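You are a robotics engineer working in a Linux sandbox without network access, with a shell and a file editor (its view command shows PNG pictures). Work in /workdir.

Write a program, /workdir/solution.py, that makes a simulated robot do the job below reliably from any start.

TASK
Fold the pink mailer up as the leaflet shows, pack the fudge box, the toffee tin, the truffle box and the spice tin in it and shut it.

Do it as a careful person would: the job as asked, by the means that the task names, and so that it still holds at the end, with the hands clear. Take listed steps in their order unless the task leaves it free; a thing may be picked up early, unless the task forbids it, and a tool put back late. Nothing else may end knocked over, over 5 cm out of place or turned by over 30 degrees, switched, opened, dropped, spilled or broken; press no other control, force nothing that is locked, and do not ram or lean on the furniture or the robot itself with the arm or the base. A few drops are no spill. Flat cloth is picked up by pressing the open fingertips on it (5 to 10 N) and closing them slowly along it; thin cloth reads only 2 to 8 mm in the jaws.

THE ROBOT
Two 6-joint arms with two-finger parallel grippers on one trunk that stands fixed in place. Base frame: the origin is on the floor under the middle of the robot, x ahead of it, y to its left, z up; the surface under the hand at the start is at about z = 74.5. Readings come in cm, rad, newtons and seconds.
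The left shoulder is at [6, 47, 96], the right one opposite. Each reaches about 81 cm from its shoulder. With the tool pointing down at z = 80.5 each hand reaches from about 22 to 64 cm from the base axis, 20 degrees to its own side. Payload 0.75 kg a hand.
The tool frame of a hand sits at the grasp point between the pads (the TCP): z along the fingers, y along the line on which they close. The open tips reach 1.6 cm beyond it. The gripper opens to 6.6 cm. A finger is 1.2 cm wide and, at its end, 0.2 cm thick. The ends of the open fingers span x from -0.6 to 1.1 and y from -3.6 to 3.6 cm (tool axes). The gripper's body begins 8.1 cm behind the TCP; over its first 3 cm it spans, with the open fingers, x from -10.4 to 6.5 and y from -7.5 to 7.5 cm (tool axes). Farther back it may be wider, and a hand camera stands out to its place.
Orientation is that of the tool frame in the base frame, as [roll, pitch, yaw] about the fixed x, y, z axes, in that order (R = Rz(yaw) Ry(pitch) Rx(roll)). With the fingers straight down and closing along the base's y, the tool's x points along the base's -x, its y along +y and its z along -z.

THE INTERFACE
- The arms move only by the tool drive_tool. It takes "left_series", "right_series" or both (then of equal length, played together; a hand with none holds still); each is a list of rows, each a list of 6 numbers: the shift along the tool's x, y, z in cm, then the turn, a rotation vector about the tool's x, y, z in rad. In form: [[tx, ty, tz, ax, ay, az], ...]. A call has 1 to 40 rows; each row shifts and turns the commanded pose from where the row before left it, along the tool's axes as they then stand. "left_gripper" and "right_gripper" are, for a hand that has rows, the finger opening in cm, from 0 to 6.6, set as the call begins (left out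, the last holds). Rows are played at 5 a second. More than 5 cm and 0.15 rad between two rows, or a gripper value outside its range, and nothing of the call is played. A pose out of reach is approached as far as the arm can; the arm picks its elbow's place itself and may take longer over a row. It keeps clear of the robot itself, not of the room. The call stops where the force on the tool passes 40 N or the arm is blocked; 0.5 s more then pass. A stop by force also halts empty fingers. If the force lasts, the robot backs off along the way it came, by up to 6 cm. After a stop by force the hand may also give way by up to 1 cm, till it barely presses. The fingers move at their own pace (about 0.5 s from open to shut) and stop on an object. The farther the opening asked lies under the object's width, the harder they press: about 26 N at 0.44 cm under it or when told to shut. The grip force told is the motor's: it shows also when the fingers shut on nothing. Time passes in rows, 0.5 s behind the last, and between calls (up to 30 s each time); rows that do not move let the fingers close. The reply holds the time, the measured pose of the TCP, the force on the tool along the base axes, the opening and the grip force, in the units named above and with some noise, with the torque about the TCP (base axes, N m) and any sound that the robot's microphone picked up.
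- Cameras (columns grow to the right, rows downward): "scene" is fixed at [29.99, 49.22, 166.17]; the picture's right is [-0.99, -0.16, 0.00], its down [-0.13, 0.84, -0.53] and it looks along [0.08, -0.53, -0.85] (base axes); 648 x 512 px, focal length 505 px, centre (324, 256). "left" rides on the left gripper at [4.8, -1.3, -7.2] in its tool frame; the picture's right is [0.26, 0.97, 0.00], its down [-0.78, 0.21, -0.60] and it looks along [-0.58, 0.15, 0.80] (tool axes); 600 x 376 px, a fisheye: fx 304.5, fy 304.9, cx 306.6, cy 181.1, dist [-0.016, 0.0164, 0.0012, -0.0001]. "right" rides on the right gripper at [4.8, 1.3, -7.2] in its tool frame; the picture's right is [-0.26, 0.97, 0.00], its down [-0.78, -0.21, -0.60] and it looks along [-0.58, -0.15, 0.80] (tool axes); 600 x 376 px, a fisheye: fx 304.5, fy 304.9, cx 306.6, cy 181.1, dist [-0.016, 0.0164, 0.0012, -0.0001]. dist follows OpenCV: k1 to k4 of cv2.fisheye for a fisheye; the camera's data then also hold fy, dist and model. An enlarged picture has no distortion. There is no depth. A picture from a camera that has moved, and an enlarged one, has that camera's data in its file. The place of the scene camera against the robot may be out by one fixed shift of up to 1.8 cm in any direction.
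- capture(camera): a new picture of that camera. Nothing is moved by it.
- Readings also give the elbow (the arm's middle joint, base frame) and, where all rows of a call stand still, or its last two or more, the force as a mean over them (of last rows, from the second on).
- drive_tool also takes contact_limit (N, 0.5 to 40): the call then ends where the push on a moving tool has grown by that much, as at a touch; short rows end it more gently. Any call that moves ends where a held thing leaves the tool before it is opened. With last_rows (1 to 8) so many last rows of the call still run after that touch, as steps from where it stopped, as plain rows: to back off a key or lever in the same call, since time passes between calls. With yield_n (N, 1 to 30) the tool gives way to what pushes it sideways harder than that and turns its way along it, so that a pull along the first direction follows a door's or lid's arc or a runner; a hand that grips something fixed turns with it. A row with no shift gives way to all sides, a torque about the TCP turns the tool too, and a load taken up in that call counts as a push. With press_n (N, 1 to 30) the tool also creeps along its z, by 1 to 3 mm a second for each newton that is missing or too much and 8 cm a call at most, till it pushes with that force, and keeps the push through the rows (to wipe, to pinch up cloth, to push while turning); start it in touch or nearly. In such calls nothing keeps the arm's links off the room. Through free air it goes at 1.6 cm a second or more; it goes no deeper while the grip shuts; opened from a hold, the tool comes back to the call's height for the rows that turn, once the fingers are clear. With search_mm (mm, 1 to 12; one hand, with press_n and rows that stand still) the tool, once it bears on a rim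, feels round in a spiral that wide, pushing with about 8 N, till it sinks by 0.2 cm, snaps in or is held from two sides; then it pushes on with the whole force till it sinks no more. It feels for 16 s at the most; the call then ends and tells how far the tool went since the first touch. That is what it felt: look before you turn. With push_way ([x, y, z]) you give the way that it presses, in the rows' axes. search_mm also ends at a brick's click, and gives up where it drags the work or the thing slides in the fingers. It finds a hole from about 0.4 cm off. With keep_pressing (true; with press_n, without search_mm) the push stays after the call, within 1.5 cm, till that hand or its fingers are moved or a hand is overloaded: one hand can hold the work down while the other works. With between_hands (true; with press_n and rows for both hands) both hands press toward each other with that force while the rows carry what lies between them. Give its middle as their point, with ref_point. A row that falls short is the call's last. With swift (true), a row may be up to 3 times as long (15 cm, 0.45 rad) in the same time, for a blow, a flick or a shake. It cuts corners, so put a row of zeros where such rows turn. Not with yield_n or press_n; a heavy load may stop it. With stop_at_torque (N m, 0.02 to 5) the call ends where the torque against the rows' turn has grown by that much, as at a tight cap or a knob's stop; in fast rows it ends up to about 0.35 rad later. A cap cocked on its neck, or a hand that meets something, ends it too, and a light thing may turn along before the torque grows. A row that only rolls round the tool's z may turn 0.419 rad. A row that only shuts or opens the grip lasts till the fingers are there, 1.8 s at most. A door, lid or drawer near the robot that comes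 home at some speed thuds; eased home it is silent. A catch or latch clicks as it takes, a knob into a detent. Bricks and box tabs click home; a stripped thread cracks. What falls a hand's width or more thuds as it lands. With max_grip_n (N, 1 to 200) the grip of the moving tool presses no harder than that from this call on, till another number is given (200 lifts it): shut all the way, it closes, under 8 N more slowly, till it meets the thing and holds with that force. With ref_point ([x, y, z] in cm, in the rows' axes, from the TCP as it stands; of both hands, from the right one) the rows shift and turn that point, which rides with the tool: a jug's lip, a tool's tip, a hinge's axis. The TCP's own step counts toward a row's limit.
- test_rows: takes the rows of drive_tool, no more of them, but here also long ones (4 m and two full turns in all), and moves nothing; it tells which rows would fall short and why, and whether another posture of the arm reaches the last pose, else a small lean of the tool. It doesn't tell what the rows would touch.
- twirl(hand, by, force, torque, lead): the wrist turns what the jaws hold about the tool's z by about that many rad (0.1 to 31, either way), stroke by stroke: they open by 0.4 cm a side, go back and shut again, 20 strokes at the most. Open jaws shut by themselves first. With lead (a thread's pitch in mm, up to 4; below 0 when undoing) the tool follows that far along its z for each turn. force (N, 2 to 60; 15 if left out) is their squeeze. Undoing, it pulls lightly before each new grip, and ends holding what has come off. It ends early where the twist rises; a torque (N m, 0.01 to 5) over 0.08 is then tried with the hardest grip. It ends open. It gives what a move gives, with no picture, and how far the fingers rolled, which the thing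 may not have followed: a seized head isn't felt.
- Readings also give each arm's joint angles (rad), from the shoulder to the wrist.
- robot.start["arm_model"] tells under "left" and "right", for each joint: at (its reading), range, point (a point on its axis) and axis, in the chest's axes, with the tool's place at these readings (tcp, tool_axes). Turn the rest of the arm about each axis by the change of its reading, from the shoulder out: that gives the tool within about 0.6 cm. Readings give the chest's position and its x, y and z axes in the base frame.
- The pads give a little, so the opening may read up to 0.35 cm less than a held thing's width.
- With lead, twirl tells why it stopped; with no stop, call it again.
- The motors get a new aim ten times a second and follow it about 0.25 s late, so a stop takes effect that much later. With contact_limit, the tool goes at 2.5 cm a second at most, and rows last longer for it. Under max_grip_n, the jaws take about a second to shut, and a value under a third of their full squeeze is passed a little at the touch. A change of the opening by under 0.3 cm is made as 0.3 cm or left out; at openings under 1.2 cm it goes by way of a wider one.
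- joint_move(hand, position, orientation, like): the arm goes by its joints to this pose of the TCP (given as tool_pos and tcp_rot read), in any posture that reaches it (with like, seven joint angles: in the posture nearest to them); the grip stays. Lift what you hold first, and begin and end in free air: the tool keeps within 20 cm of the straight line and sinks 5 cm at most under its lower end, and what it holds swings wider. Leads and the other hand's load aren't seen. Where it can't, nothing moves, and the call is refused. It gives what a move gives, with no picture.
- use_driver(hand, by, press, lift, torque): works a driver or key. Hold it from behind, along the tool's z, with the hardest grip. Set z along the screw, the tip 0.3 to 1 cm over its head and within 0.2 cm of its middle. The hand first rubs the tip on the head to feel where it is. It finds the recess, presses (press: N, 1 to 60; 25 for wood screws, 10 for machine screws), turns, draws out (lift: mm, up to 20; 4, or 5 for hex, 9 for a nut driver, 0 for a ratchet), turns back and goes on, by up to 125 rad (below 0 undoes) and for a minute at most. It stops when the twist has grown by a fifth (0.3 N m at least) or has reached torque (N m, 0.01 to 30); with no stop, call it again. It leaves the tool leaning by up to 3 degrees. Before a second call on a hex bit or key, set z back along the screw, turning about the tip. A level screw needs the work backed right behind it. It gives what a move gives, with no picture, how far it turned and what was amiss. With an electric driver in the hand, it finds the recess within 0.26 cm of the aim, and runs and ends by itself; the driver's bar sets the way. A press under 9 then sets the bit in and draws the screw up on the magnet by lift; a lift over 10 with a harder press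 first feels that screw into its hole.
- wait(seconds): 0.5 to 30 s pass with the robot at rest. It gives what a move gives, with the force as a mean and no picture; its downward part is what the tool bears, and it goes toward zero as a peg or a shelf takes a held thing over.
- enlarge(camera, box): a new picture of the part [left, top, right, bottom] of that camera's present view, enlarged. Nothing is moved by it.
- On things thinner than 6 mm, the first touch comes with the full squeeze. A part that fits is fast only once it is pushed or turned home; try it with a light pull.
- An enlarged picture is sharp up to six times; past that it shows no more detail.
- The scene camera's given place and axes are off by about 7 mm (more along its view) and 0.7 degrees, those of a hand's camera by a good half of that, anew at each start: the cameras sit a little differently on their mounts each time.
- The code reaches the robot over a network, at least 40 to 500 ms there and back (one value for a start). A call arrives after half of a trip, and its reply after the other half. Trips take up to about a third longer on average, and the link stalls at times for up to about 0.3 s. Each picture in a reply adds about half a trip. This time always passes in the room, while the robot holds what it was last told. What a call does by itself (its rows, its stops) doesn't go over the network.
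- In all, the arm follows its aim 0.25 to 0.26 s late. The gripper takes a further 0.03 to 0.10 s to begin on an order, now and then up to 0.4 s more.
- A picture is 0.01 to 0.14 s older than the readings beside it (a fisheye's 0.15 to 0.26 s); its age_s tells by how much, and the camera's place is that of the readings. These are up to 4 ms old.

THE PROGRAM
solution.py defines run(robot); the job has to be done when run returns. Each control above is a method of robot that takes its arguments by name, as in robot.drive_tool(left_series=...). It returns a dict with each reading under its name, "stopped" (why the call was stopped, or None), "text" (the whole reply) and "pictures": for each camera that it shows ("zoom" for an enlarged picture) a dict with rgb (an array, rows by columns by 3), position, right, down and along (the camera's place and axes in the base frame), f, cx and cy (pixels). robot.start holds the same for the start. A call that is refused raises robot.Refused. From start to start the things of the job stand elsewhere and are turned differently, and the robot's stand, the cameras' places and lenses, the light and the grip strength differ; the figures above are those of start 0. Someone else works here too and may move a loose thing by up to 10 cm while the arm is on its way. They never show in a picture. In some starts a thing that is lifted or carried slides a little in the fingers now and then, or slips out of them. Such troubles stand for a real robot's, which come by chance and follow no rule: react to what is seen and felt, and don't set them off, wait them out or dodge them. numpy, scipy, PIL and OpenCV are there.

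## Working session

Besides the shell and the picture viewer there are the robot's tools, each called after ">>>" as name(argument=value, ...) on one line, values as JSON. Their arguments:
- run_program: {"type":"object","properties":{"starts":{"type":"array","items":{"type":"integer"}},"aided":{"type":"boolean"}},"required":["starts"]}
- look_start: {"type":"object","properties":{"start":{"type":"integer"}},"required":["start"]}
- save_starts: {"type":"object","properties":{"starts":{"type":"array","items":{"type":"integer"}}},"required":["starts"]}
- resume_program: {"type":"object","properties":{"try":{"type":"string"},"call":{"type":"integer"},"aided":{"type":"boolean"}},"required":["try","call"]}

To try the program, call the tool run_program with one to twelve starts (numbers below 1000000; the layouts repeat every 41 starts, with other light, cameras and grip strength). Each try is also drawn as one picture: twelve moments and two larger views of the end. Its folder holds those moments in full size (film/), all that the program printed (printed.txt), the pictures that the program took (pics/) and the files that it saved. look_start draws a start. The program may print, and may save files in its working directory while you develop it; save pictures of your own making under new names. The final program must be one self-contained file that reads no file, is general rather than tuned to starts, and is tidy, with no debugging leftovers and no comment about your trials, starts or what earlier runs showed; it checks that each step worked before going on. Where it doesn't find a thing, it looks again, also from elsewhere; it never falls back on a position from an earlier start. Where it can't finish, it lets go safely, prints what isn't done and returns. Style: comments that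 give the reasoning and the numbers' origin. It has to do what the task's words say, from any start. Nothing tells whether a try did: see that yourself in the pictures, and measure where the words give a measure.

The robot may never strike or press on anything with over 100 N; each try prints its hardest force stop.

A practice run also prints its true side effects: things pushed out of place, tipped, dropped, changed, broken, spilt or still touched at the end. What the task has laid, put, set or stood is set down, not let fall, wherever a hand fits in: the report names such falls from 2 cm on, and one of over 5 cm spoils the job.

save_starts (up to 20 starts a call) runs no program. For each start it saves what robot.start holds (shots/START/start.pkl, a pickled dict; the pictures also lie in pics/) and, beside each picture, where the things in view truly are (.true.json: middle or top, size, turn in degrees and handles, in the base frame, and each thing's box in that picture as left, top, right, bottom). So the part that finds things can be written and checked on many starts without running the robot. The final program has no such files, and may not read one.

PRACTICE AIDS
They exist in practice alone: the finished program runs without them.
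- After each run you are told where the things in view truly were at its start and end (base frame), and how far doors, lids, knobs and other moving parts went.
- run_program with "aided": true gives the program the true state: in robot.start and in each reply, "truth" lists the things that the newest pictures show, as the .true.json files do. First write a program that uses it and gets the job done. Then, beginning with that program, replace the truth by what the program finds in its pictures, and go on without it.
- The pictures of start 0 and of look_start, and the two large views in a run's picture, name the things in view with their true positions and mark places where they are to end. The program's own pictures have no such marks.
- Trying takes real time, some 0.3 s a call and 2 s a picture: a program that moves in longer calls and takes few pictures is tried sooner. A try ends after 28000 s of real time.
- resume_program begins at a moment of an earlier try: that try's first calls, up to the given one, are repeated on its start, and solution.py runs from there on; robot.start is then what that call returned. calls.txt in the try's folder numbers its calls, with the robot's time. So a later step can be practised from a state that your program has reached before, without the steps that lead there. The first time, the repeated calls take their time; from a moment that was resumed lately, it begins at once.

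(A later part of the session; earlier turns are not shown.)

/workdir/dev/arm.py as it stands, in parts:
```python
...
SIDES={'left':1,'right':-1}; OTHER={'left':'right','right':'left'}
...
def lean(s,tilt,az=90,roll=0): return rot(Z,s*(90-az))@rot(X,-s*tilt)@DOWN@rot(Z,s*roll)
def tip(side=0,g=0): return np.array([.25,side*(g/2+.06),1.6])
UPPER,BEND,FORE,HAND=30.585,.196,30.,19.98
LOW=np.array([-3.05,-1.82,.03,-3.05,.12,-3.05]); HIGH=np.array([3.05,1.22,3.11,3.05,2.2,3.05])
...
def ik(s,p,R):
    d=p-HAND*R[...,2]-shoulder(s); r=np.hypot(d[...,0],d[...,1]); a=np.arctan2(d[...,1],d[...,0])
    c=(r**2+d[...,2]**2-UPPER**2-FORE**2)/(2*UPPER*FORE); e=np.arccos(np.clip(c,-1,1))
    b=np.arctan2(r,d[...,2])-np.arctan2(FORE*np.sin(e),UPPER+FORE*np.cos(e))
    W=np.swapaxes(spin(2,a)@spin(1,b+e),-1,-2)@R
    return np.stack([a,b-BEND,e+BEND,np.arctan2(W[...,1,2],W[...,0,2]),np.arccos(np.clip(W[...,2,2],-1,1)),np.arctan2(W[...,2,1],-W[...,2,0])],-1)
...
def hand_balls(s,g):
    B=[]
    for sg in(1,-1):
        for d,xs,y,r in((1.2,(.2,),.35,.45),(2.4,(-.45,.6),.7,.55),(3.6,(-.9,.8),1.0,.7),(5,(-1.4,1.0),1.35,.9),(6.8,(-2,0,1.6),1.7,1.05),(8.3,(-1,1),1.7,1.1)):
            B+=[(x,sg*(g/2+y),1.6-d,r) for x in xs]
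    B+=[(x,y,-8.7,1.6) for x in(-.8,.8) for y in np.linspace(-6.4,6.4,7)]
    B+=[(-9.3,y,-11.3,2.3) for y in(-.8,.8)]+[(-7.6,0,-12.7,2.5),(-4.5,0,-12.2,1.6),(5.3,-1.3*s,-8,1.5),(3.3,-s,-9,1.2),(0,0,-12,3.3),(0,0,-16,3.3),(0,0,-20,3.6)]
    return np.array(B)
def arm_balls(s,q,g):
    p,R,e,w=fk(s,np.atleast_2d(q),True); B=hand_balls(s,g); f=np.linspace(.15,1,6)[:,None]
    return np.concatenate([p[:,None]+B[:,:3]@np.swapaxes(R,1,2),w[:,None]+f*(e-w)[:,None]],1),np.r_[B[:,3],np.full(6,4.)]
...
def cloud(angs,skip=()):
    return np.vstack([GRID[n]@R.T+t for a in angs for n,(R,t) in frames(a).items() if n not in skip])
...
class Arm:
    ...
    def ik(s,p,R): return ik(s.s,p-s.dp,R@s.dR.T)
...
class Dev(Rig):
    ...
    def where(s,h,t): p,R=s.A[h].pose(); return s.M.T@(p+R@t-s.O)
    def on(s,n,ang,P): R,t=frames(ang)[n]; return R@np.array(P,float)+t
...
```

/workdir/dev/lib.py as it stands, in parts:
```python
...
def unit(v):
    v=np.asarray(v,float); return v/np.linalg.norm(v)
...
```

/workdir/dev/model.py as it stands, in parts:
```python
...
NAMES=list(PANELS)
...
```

View /workdir/runs/033_start5/film.png

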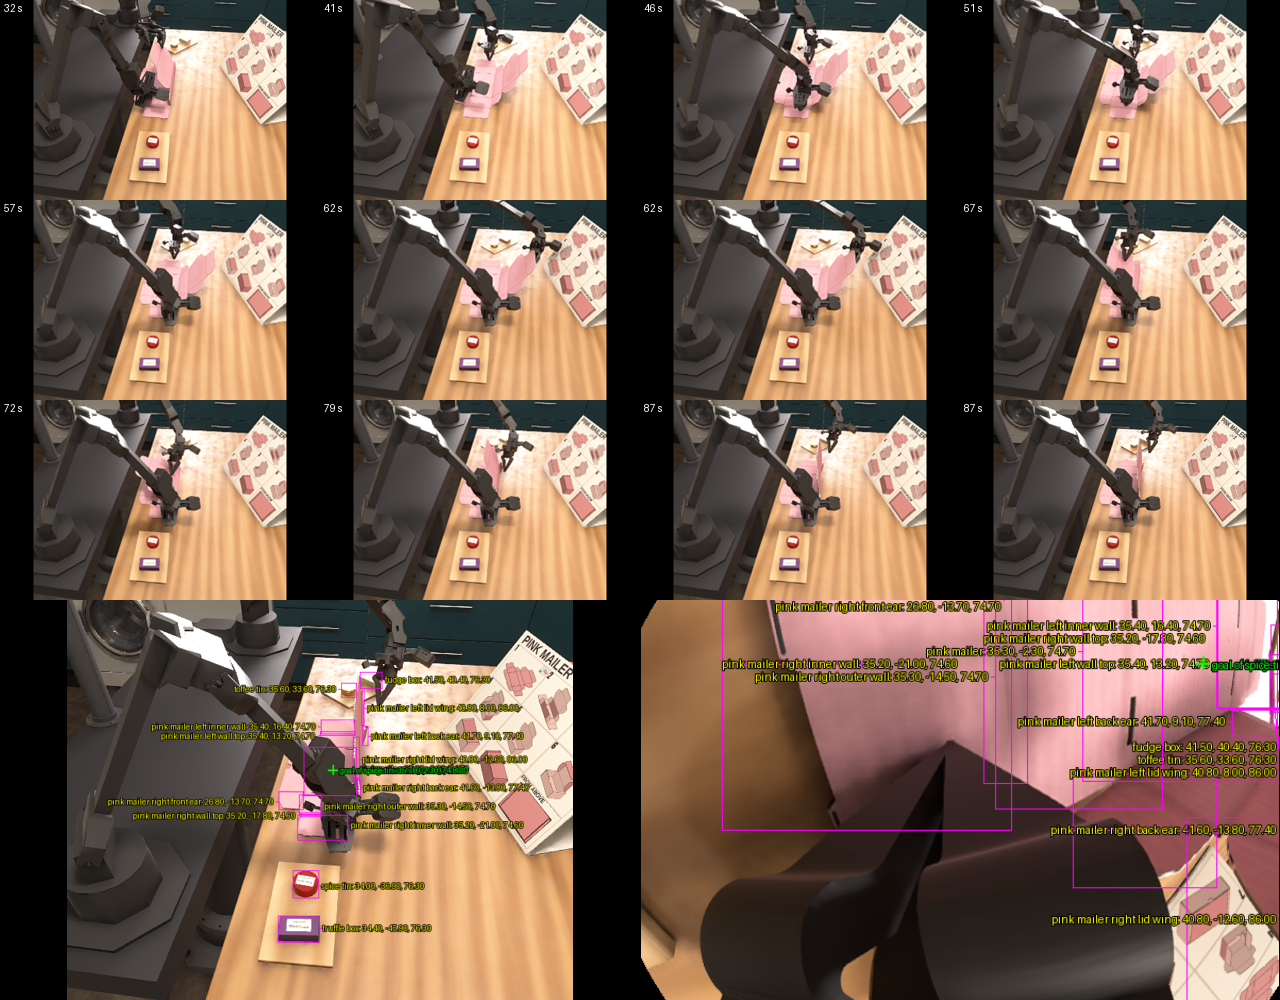

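```bash
cd /workdir; cat > dev/ops.py <<'EOF'
from arm import *
import itertools
def leans(s,tilts,azs,rolls): return np.array([lean(s,t,a,r) for r in rolls for t in tilts for a in azs])
def scoop(out,tilt,along,flip):
    """open hand whose outer finger stands lowest; out is the level direction to that finger"""
    out=unit(out); e=np.cross(Z,out); return rot(out,-along)@rot(e,tilt)@np.c_[-flip*np.cross(out,Z),flip*out,-Z]
class Ops(Dev):
    def rate(s,h,keys,Rs,ts,g,other=None,bare=4.):
        """room (cm) that each way of holding the hand leaves along a stroke; keys: (tip point, fold angles)"""
        a=s.A[h]; n,k=len(Rs),len(keys); Rs=np.broadcast_to(Rs if Rs.ndim==4 else Rs[:,None],(n,k,3,3)); ts=np.broadcast_to(ts,(n,3))
        P=np.array([x[0] for x in keys],float); R=s.M@Rs; p=s.O+P@s.M.T-np.einsum('nkij,nj->nki',R,ts)
        Q=a.ik(p,R); m=np.minimum(np.minimum(Q-LOW,HIGH-Q).min((1,2)),Q[...,2].min(1)-BEND-.15)
        if k>1: m=np.where(np.abs(np.diff(Q,axis=1)).max((1,2))<1.5,m,-1)
        ok=np.flatnonzero(m>0); room=np.full(n,-9.); parts=np.full((n,4),-9.)
        B,r=arm_balls(a.s,Q[ok].reshape(-1,6),g); B=B.reshape(len(ok),k,len(r),3)+a.dp
        own=np.r_[hand_balls(a.s,g)[:,:3],np.full((6,3),99)]; near=(np.linalg.norm(own-ts[ok,None],axis=2)<bare)*9.
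        card=np.min([(cKDTree(cloud([{**s.ang,**ang}])).query((B[:,i]-s.O)@s.M,distance_upper_bound=9)[0]-r+near).min(1) for i,(_,ang) in enumerate(keys)],0) if len(ok) else 0
        fixed=(np.minimum(B[...,2]-74.5+(own[:,2]>-5)*(own[:,2]<9)*9,np.hypot(np.maximum(B[...,0]-18.3,0),np.maximum(B[...,2]-81.4,0)))-r).min((1,2))
        arm=np.full(len(ok),9.)
        if other is not None and len(ok): arm=np.min([(np.linalg.norm(B[:,i,:,None]-other[0][min(i,len(other[0])-1)],axis=3)-r[:,None]-other[1]).min((1,2)) for i in range(k)],0)-.7
        parts[ok]=np.c_[card+0*arm,fixed+.5,arm,12*m[ok]]; room=parts.min(1)
        s.parts=parts; s.swept={j:(B[i],r) for i,j in enumerate(ok)}
        return room
EOF
cat > /tmp/t1.py <<'EOF'
from ops import *
b=Ops.__new__(Ops); st=pickle.load(open('/workdir/shots/5/start.pkl','rb')); b.A={h:Arm(h,st) for h in SIDES}
for lid in ({'BW':85,'LID':12},{'BW':43,'LID':10}):
  for y0 in(-9,-2,5):
    b.O=np.array([36.,y0,74.5]); b.M=np.eye(3); b.ang={n:0 for n in NAMES[1:]}; b.ang.update(lid)
    res=[]
    for h,sg in SIDES.items():
      for v in (2.5,5,-2.5):
        for flip in(1,-1):
          for along in(0,15,-15):
            keys=[(b.on('FW',{'FW':a},(-11.5,sg*v,0)),{'FW':a}) for a in(0,30,60)]
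            r=b.rate(h,keys,scoop(-X,14,along,flip)[None],tip(flip,5),5); pr=b.parts[0]
            if r[0]<0: continue
            sw=b.swept[0]; opts=[(t,a,ro) for ro in(0,90,-90,180,45,-45,135,-135) for t in(20,30,40) for a in(30,50,70,90,110)]
            for hu,hv in((3,0),(1,0),(-1,0),(2,-3),(0,-3),(2,-6)):
                if abs(hv-v)>8: continue
                r2=b.rate(OTHER[h],[((hu,sg*hv,.3),k[1]) for k in keys],np.array([lean(-sg,*o) for o in opts]),tip(),0,sw); i=r2.argmax()
                res.append((round(min(r[0],r2[i]),1),h,v,flip,along,pr.round(1),(hu,hv),opts[i],b.parts[i].round(1)))
    res.sort(key=lambda x:-x[0]); print(lid,y0)
    for x in res[:3]: print('  ',*x)
EOF
time tools/py /tmp/t1.py
```

```text
{'BW': 85, 'LID': 12} -9
   1.0 right -2.5 1 0 [1.9 1.1 9.  7.2] (2, -6) (40, 70, 0) [1.4 3.  1.6 1. ]
   0.8 left 2.5 -1 0 [1.9 1.1 9.  2.8] (0, -3) (40, 70, -135) [0.8 3.2 1.3 3. ]
   0.8 left 5 1 0 [1.9 1.1 9.  0.8] (2, -3) (40, 30, -135) [1.  2.8 1.1 2.6]
{'BW': 85, 'LID': 12} -2
   1.1 left -2.5 -1 0 [1.9 1.1 9.  3.7] (2, -6) (40, 70, 0) [1.4 3.  1.6 2.3]
   1.1 right -2.5 1 0 [1.9 1.1 9.  5.2] (2, -6) (40, 70, 0) [1.4 3.  1.6 1.6]
   0.9 left -2.5 1 0 [1.9 1.1 9.  0.9] (2, -6) (40, 70, 0) [1.4 3.  2.3 2.3]
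{'BW': 85, 'LID': 12} 5
   1.1 left -2.5 -1 0 [1.9 1.1 9.  6.1] (2, -6) (40, 70, 0) [1.4 3.  1.6 1.2]
   1.1 right 5 1 0 [1.9 1.1 9.  5.3] (0, -3) (40, 50, -135) [1.6 1.9 1.4 1.2]
   1.1 right -2.5 1 0 [1.9 1.1 9.  2.3] (2, -6) (40, 70, 0) [1.4 3.  1.6 2.8]
{'BW': 43, 'LID': 10} -9
   1.1 left 2.5 -1 0 [1.9 1.1 9.  2.8] (3, 0) (20, 70, -45) [3.2 5.2 1.6 4.2]
   1.1 left 2.5 -1 0 [1.9 1.1 9.  2.8] (1, 0) (20, 110, -90) [2.8 5.4 2.3 6.4]
   1.1 left 2.5 -1 0 [1.9 1.1 9.  2.8] (-1, 0) (40, 110, -135) [1.4 3.2 1.4 6.3]
{'BW': 43, 'LID': 10} -2
   1.1 left 2.5 -1 0 [1.9 1.1 9.  5.5] (3, 0) (20, 70, -45) [3.2 5.2 1.6 5.5]
   1.1 left 2.5 -1 0 [1.9 1.1 9.  5.5] (1, 0) (20, 110, -90) [2.8 5.4 2.3 4.8]
   1.1 left 2.5 -1 0 [1.9 1.1 9.  5.5] (-1, 0) (40, 110, -135) [1.4 3.2 1.4 5.2]
{'BW': 43, 'LID': 10} 5
   1.1 left 2.5 -1 0 [1.9 1.1 9.  7.1] (3, 0) (20, 70, -45) [3.2 5.2 1.6 3.4]
   1.1 left 2.5 -1 0 [1.9 1.1 9.  7.1] (1, 0) (20, 110, -90) [2.8 5.4 2.3 2.6]
   1.1 left 2.5 -1 0 [1.9 1.1 9.  7.1] (-1, 0) (40, 110, -135) [1.4 3.2 1.4 3.6]
real	1m40.969s
user	1m32.722s
sys	0m7.453s
```

```bash
cd /workdir; ls; wc -l dev/*.py tools/*
```

```text
dev
pics
runs
shots
solution.py
start0
tools
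  197 dev/arm.py
  107 dev/lib.py
  104 dev/model.py
   89 dev/motion.py
   23 dev/ops.py
   19 dev/plan.py
   28 tools/dry.py
   18 tools/mont.py
    2 tools/py
   17 tools/ut.py
  604 total
```

```bash
cd /workdir; cat dev/lib.py dev/model.py
```

```text
import numpy as np, json, os, time, cv2, pickle
from scipy.spatial.transform import Rotation as Rot
np.set_printoptions(precision=2,suppress=True,linewidth=160)
def unit(v):
    v=np.asarray(v,float); return v/np.linalg.norm(v)
def axes(z,x=None,y=None):
    z=unit(z)
    if x is not None:
        x=unit(np.asarray(x,float)-z*np.dot(x,z)); y=np.cross(z,x)
    else:
        y=unit(np.asarray(y,float)-z*np.dot(y,z)); x=np.cross(y,z)
    return np.c_[x,y,z]
def rot(axis,deg): return Rot.from_rotvec(unit(axis)*np.radians(deg)).as_matrix()
def project(c,P):
    q=(np.atleast_2d(P)-np.array(c['position']))@np.array([c['right'],c['down'],c['along']]).T
    if c.get('model')=='fisheye':
        r=np.hypot(q[:,0],q[:,1]); th=np.arctan2(r,q[:,2]); k=c['dist']
        s=th*(1+k[0]*th**2+k[1]*th**4+k[2]*th**6+k[3]*th**8)/np.maximum(r,1e-9)
        return np.c_[c['cx']+c['f']*q[:,0]*s,c['cy']+c['fy']*q[:,1]*s]
    return np.c_[c['cx']+c['f']*q[:,0]/q[:,2],c['cy']+c['f']*q[:,1]/q[:,2]]
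class Bot:
    def __init__(s,robot):
        s.robot=robot; s.r=robot.start; s.cmd={h:s.pose(h) for h in('left','right')}
        s.scene=robot.start['pictures'].get('scene') or s.cap('scene')
    def pose(s,h): return np.array(s.r[h+'_tool_pos']),Rot.from_euler('xyz',s.r[h+'_tcp_rot']).as_matrix()
    def force(s,h): return np.array(s.r.get(h+'_mean force',s.r[h+'_wrist_force']))
    def cap(s,c):
        r=s.robot.capture(camera=c); s.truth=r.get('truth'); return r['pictures'][c]
    def zoom(s,P,rad):
        p=project(s.scene,P)[0]; w=rad*s.scene['f']/np.linalg.norm(np.array(P)-s.scene['position'])
        b=[max(0,p[0]-w*1.26),max(0,p[1]-w),min(648,p[0]+w*1.26),min(512,p[1]+w)]
        r=s.robot.enlarge(camera='scene',box=[int(x) for x in b]); s.truth=r.get('truth'); return r['pictures']['zoom']
    def drive(s,paths,grip={},step=3.,turn=.12,hold=1,**kw):
        """paths: hand -> list of (p,R) way points, the same number for each hand"""
        poses={h:[] for h in paths}; n=len(next(iter(paths.values())))
        last=dict(s.cmd)
        for i in range(n):
            k=1
            for h in paths:
                p,R=paths[h][i]; p0,R0=last[h]
                k=max(k,int(np.ceil(max(np.linalg.norm(p-p0)/step,np.linalg.norm(Rot.from_matrix(R0.T@R).as_rotvec())/turn)-1e-6)))
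            for h in paths:
                p,R=paths[h][i]; p=np.array(p,float); p0,R0=last[h]; w=Rot.from_matrix(R0.T@R).as_rotvec()
                poses[h]+=[(p0+(p-p0)*j/k,R0@Rot.from_rotvec(w*j/k).as_matrix()) for j in range(1,k+1)]
                last[h]=(p,R)
        for h in paths: poses[h]+=[poses[h][-1]]*hold
        N=len(poses[h])
        for a in range(0,N,40):
            args=dict(kw)
            for h in paths:
                rows=[]; p0,R0=s.cmd[h]
                for p,R in poses[h][a:a+40]:
                    rows.append([float(x) for x in np.r_[R0.T@(p-p0),Rot.from_matrix(R0.T@R).as_rotvec()]]); p0,R0=p,R
                args[h+'_series']=rows
                if h in grip: args[h+'_gripper']=grip[h]
            s.r=s.robot.drive_tool(**args); s.truth=s.r.get('truth')
            if 'sound' in s.r['text'] or 'hear' in s.r['text']: print('   SOUND',[l for l in s.r['text'].split('\n') if 'sound' in l or 'hear' in l])
            if s.r['stopped']:
                import re
                m=re.search(r'row (\d+)',s.r['stopped']); i=a+int(m.group(1))-1 if m else min(N,a+40)-1
                if 'changed by as much' not in s.r['stopped']: print('   STOP',s.r['stopped'])
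                for h in paths:
                    i=min(i,N-1); p,R=poses[h][i]; p0=poses[h][i-1][0] if i>a else s.cmd[h][0]
                    d=p-p0
                    if np.linalg.norm(d)>1e-6:
                        d=unit(d); p=p+d*np.dot(s.pose(h)[0]-p,d)
                    s.cmd[h]=(p,R)
                return False
            for h in paths: s.cmd[h]=poses[h][min(N,a+40)-1]
        return True
    def go(s,h,p=None,R=None,grip=None,**kw):
        p=s.cmd[h][0] if p is None else np.array(p,float); R=s.cmd[h][1] if R is None else R
        return s.drive({h:[(p,R)]},{} if grip is None else {h:grip},**kw)
    def by(s,h,d,**kw): return s.go(h,s.cmd[h][0]+np.array(d,float),**kw)
    def show(s,h,tag=''):
        p,R=s.pose(h); print(f"{tag} t={s.r['clock']} {h} p={p} err={p-s.cmd[h][0]} rerr={np.degrees(Rot.from_matrix(R@s.cmd[h][1].T).as_rotvec())} F={s.force(h)} open={s.r[h+'_opening']}")
    def angles(s):
        o=[]
        for t in s.truth or []:
            if t['name']=='pink mailer': o.append(f"[{t['centre']} yaw {t['yaw']} tilt {t['tilt']}]")
            elif 'now' in t and abs(t['now'])>.5: o.append(''.join(w[0] for w in t['name'].split()[2:]).upper()+f"={t['now']}")
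        return ' '.join(o)
def mailer(truth):
    t=[t for t in truth if t['name']=='pink mailer'][0]
    return np.array([t['centre'][0],t['centre'][1],74.5]),rot([0,0,1],t['yaw']+90)
TIP=np.array([0.25,0,1.6])
DOWN=np.diag([-1.,1,-1])
X,Y,Z=np.eye(3)
class Chain:
    def __init__(s,m,chest):
        s.q0=np.array(m['at']); s.pt=np.array(m['point'])+chest; s.ax=np.array(m['axis']); s.tcp=np.array(m['tcp'])+chest
        u,_,vt=np.linalg.svd(np.array(m['tool_axes']).T); s.R0=u@vt; s.use=[0,1,3,4,5,6]; s.range=np.array(m['range'])[s.use]
    def fk(s,q):
        R=np.eye(3); t=np.zeros(3); P=[];A=[]
        for k,j in enumerate(s.use):
            P.append(R@s.pt[j]+t); A.append(R@unit(s.ax[j]))
            Q=Rot.from_rotvec(unit(s.ax[j])*(q[k]-s.q0[j])).as_matrix()
            t=t+R@(s.pt[j]-Q@s.pt[j]); R=R@Q
        p=R@s.tcp+t; A=np.array(A); P=np.array(P)
        return p,R@s.R0,np.r_[np.cross(A,p-P).T,A.T]
    def ik(s,p,R,q):
        q=np.array(q,float)
        for i in range(40):
            p1,R1,J=s.fk(q); e=np.r_[p-p1,20*Rot.from_matrix(R@R1.T).as_rotvec()]; J[3:]*=20
            if np.abs(e).max()<1e-3: break
            d=np.linalg.solve(J.T@J+.05*np.eye(6),J.T@e); q=np.clip(q+d/max(1,np.abs(d).max()/.4),s.range[:,0],s.range[:,1])
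        return q,np.linalg.norm(e)
from lib import *
from scipy.ndimage import map_coordinates
T=0.3
def mirror(poly): return [(u,-v) for u,v in poly[::-1]]
def both(half): return half+mirror(half)
EAR=[(6.0,9.0),(11.27,9.0),(11.09,11.77),(9.69,14.23),(6.4,14.23),(6.0,13.83)]
LEFT={ # name: parent, hinge point (u,v), outward direction (u,v), outline, hinge edges omitted by rule
 'OW':('base',(0,9.3),(0,1),[(-5.65,9.3),(5.65,9.3),(5.82,9.9),(5.82,15.1),(-5.82,15.1),(-5.82,9.9)]),
 'WT':('OW',(0,15.1),(0,1),[(-5.4,15.1),(5.4,15.1),(5.37,15.8),(-5.37,15.8)]),
 'IW':('WT',(0,15.8),(0,1),[(-5.37,15.8),(5.37,15.8),(5.08,21.35),(4.0,21.35),(2.0,21.35),(-2.0,21.35),(-4.0,21.35),(-5.08,21.35)]),
 'BE':('BW',(0,9.0),(0,1),EAR),
 'FE':('FW',(0,9.0),(0,1),[(-u,v) for u,v in EAR[::-1]]),
 'WG':('LID',(0,8.15),(0,1),[(11.75,8.15),(21.75,8.15),(20.08,13.05),(16.4,13.05),(15.0,12.25),(13.8,11.4),(12.9,10.57),(12.25,9.75),(11.85,8.93)]),
}
PANELS={'base':(None,None,None,both([(5.65,9.3),(-5.65,9.3)])),
 'FW':('base',(-5.65,0),(-1,0),both([(-5.65,9.0),(-11.48,9.0),(-11.48,1.05),(-10.74,.74),(-10.43,.01)])),
 'BW':('base',(5.65,0),(1,0),both([(11.5,9.0),(5.65,9.0)])),
 'LID':('BW',(11.5,0),(1,0),both([(22.42,8.15),(11.5,8.15)])),
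 'TF':('LID',(22.42,0),(1,0),both([(27.65,5.6),(27.48,6.4),(27.0,7.1),(26.3,7.57),(25.5,7.73),(22.42,7.73)]))}
for side,sg in(('L',1),('R',-1)):
    for n,(par,hp,d,poly) in LEFT.items():
        PANELS[side+n]=(side+par if par in LEFT else par,(hp[0],sg*hp[1]),(d[0],sg*d[1]),poly if sg>0 else mirror(poly))
SLOTS=[[(a*1.8,b*8.42),(a*4.16,b*8.42),(a*4.16,b*8.89),(a*1.8,b*8.89)] for a in(1,-1) for b in(1,-1)]
NAMES=list(PANELS)
def inside(poly,pts):
    poly=np.asarray(poly); a=poly[None]; b=np.roll(poly,-1,0)[None]; x=pts[:,:1]; y=pts[:,1:2]
    with np.errstate(divide='ignore',invalid='ignore'):
        hit=((a[...,1]>y)!=(b[...,1]>y))&(x<a[...,0]+(y-a[...,1])*(b[...,0]-a[...,0])/(b[...,1]-a[...,1]))
    return hit.sum(1)%2==1
def frames(ang):
    F={'base':(np.eye(3),np.zeros(3))}
    for n in NAMES[1:]:
        par,hp,d,_=PANELS[n]; Q=rot([d[1],-d[0],0],ang.get(n,0.)); h=np.array([hp[0],hp[1],T/2]); R,t=F[par]
        F[n]=(R@Q,t+R@(h-Q@h))
    return F
def edge_samples(step=.35):
    S=[]
    for k,n in enumerate(NAMES):
        polys=[(PANELS[n][3],1)]+([(s,-1) for s in SLOTS] if n=='base' else [])
        for poly,sg in polys:
            p=np.array(poly,float); q=np.roll(p,-1,0); sg*=np.sign((p[:,0]*q[:,1]-p[:,1]*q[:,0]).sum())
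            for a,b in zip(p,q):
                L=np.linalg.norm(b-a); t=(b-a)/L; o=sg*np.array([t[1],-t[0]])
                if L<.4: continue
                m=max(1,int(L/step))
                for s in (np.arange(m)+.5)/m:
                    x=a+(b-a)*s
                    if n[1:]=='IW' and abs(x[1])>21.3 and 1.9<abs(x[0])<4.1: continue
                    hinge=any(inside(PANELS[j][3],(x+.05*o)[None])[0] for j in NAMES if j!=n)
                    if not hinge: S.append([k,*x,*t,*o])
    return np.array(S)
EDGE=edge_samples()
def edges3d(ang,eye,F=None,sel=None):
    """outline of the face that each panel shows to the eye: points, tangents, outward directions"""
    F=F or frames(ang); E=EDGE if sel is None else EDGE[sel]; k=E[:,0].astype(int)
    R=np.array([F[n][0] for n in NAMES]); t=np.array([F[n][1] for n in NAMES])
    h=np.einsum('ki,ki->k',eye-t,R[:,:,2])
    loc=np.c_[E[:,1:3],np.where(h>T/2,T,0)[k]]
    P=np.einsum('nij,nj->ni',R[k],loc)+t[k]
    return P,np.einsum('nij,nj->ni',R[k][:,:,:2],E[:,3:5]),np.einsum('nij,nj->ni',R[k][:,:,:2],E[:,5:7])
def hits(F,eye,P):
    """for each panel, the share of the way from the eye to each point at which the ray meets it (inf if not)"""
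    out=np.full((len(NAMES),len(P)),np.inf)
    for k,n in enumerate(NAMES):
        R,t=F[n]; e=(eye-t)@R; q=(P-t)@R; w=T if e[2]>T/2 else 0
        with np.errstate(divide='ignore',invalid='ignore'): s=(w-e[2])/(q[:,2]-e[2])
        x=e[:2]+s[:,None]*(q[:,:2]-e[:2]); ok=(s>0)&inside(PANELS[n][3],np.nan_to_num(x))
        out[k,ok]=s[ok]
    return out
def moved(c,R,t):
    """the camera c as seen in a frame whose pose in the base frame is R, t"""
    c=dict(c); c['position']=R.T@(np.array(c['position'])-t)
    for a in('right','down','along'): c[a]=R.T@np.array(c[a])
    return c
def nudged(c,x,about):
    c=dict(c); Q=Rot.from_rotvec(x[3:6]).as_matrix(); c['position']=about+Q@(c['position']-about)+x[:3]
    for a in('right','down','along'): c[a]=Q@c[a]
    return c
def pinkness(rgb,sigma=.8):
    a=np.log(cv2.GaussianBlur(rgb.astype(np.float32),(0,0),sigma)+25); return a[...,0]+a[...,2]-2*a[...,1],a.mean(2)
def draw(c,ang,im=None,col=(0,255,0),sc=1):
    im=cv2.resize(c['rgb'][:,:,::-1],None,fx=sc,fy=sc) if im is None else im
    F=frames(ang); P,_,_=edges3d(ang,c['position'],F); H=hits(F,c['position'],P); H[EDGE[:,0].astype(int),np.arange(len(P))]=np.inf
    for p in project(c,P[H.min(0)>.995]): cv2.circle(im,(int(p[0]*sc*4-2),int(p[1]*sc*4-2)),3,col,-1,shift=2)
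    return im
def fit_flat(c,about,ranges=(40,30,20,12,8,5,3,3),ang={}):
    m,lum=pinkness(c['rgb']); Hh,Ww=m.shape; x=np.zeros(6); c0=c
    for r in ranges:
        c=nudged(c0,x,about); P,Tn,On=edges3d(ang,c['position']); p=project(c,P)
        t=project(c,P+.05*Tn)-p; n=np.c_[t[:,1],-t[:,0]]; n/=np.linalg.norm(n,axis=1)[:,None]; n*=np.sign(((project(c,P+.05*On)-p)*n).sum(1))[:,None]
        ok=(p[:,0]>3)&(p[:,0]<Ww-3)&(p[:,1]>3)&(p[:,1]<Hh-3)
        if r>8: ok&=(hits(frames(ang),c['position'],P+On*.6).min(0)==np.inf)
        s=np.arange(-r-2,r+2.1,.5); Q=p[ok,None]+s[None,:,None]*n[ok,None]-.5
        v=map_coordinates(m,[Q[...,1],Q[...,0]],order=1,mode='nearest'); l=map_coordinates(lum,[Q[...,1],Q[...,0]],order=1,mode='nearest')
        g=(v[:,:-4]-v[:,4:])*(np.minimum(l[:,:-4],np.roll(l,-6,1)[:,4:])>4.5)*(v[:,:-4]>.05); s=s[2:-2]
        k=(g*np.exp(-.5*(s/r)**2)).argmax(1); i=np.arange(len(k)); w=np.clip(g[i,k]/.1,0,1)*(g[i,k]>.03)
        kk=np.clip(k,1,len(s)-2); a,b_,d=g[i,kk-1],g[i,kk],g[i,kk+1]; off=s[kk]+.25*np.clip((a-d)/np.minimum(a-2*b_+d,-1e-6),-1,1)
        J=np.stack([((project(nudged(c0,x+1e-4*e,about),P[ok])-p[ok])*n[ok]).sum(1)/1e-4 for e in np.eye(6)],1)
        pr=np.diag(1/np.array([.7,.7,.7,.07,.07,.07])**2); dx=np.zeros(6); sg=max(.5,r/5)
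        for it in range(6):
            res=off-J@dx; ww=w/(1+(res/(sg*(3 if it<2 else 1)))**2)/sg**2/6
            dx=np.linalg.solve(J.T@(J*ww[:,None])+pr,J.T@(ww*off)-pr@x)
        x=x+dx
    return nudged(c0,x,about),x,int(((np.abs(res)<1)&(w>0)).sum()),np.median(np.abs(res[w>0]))
```

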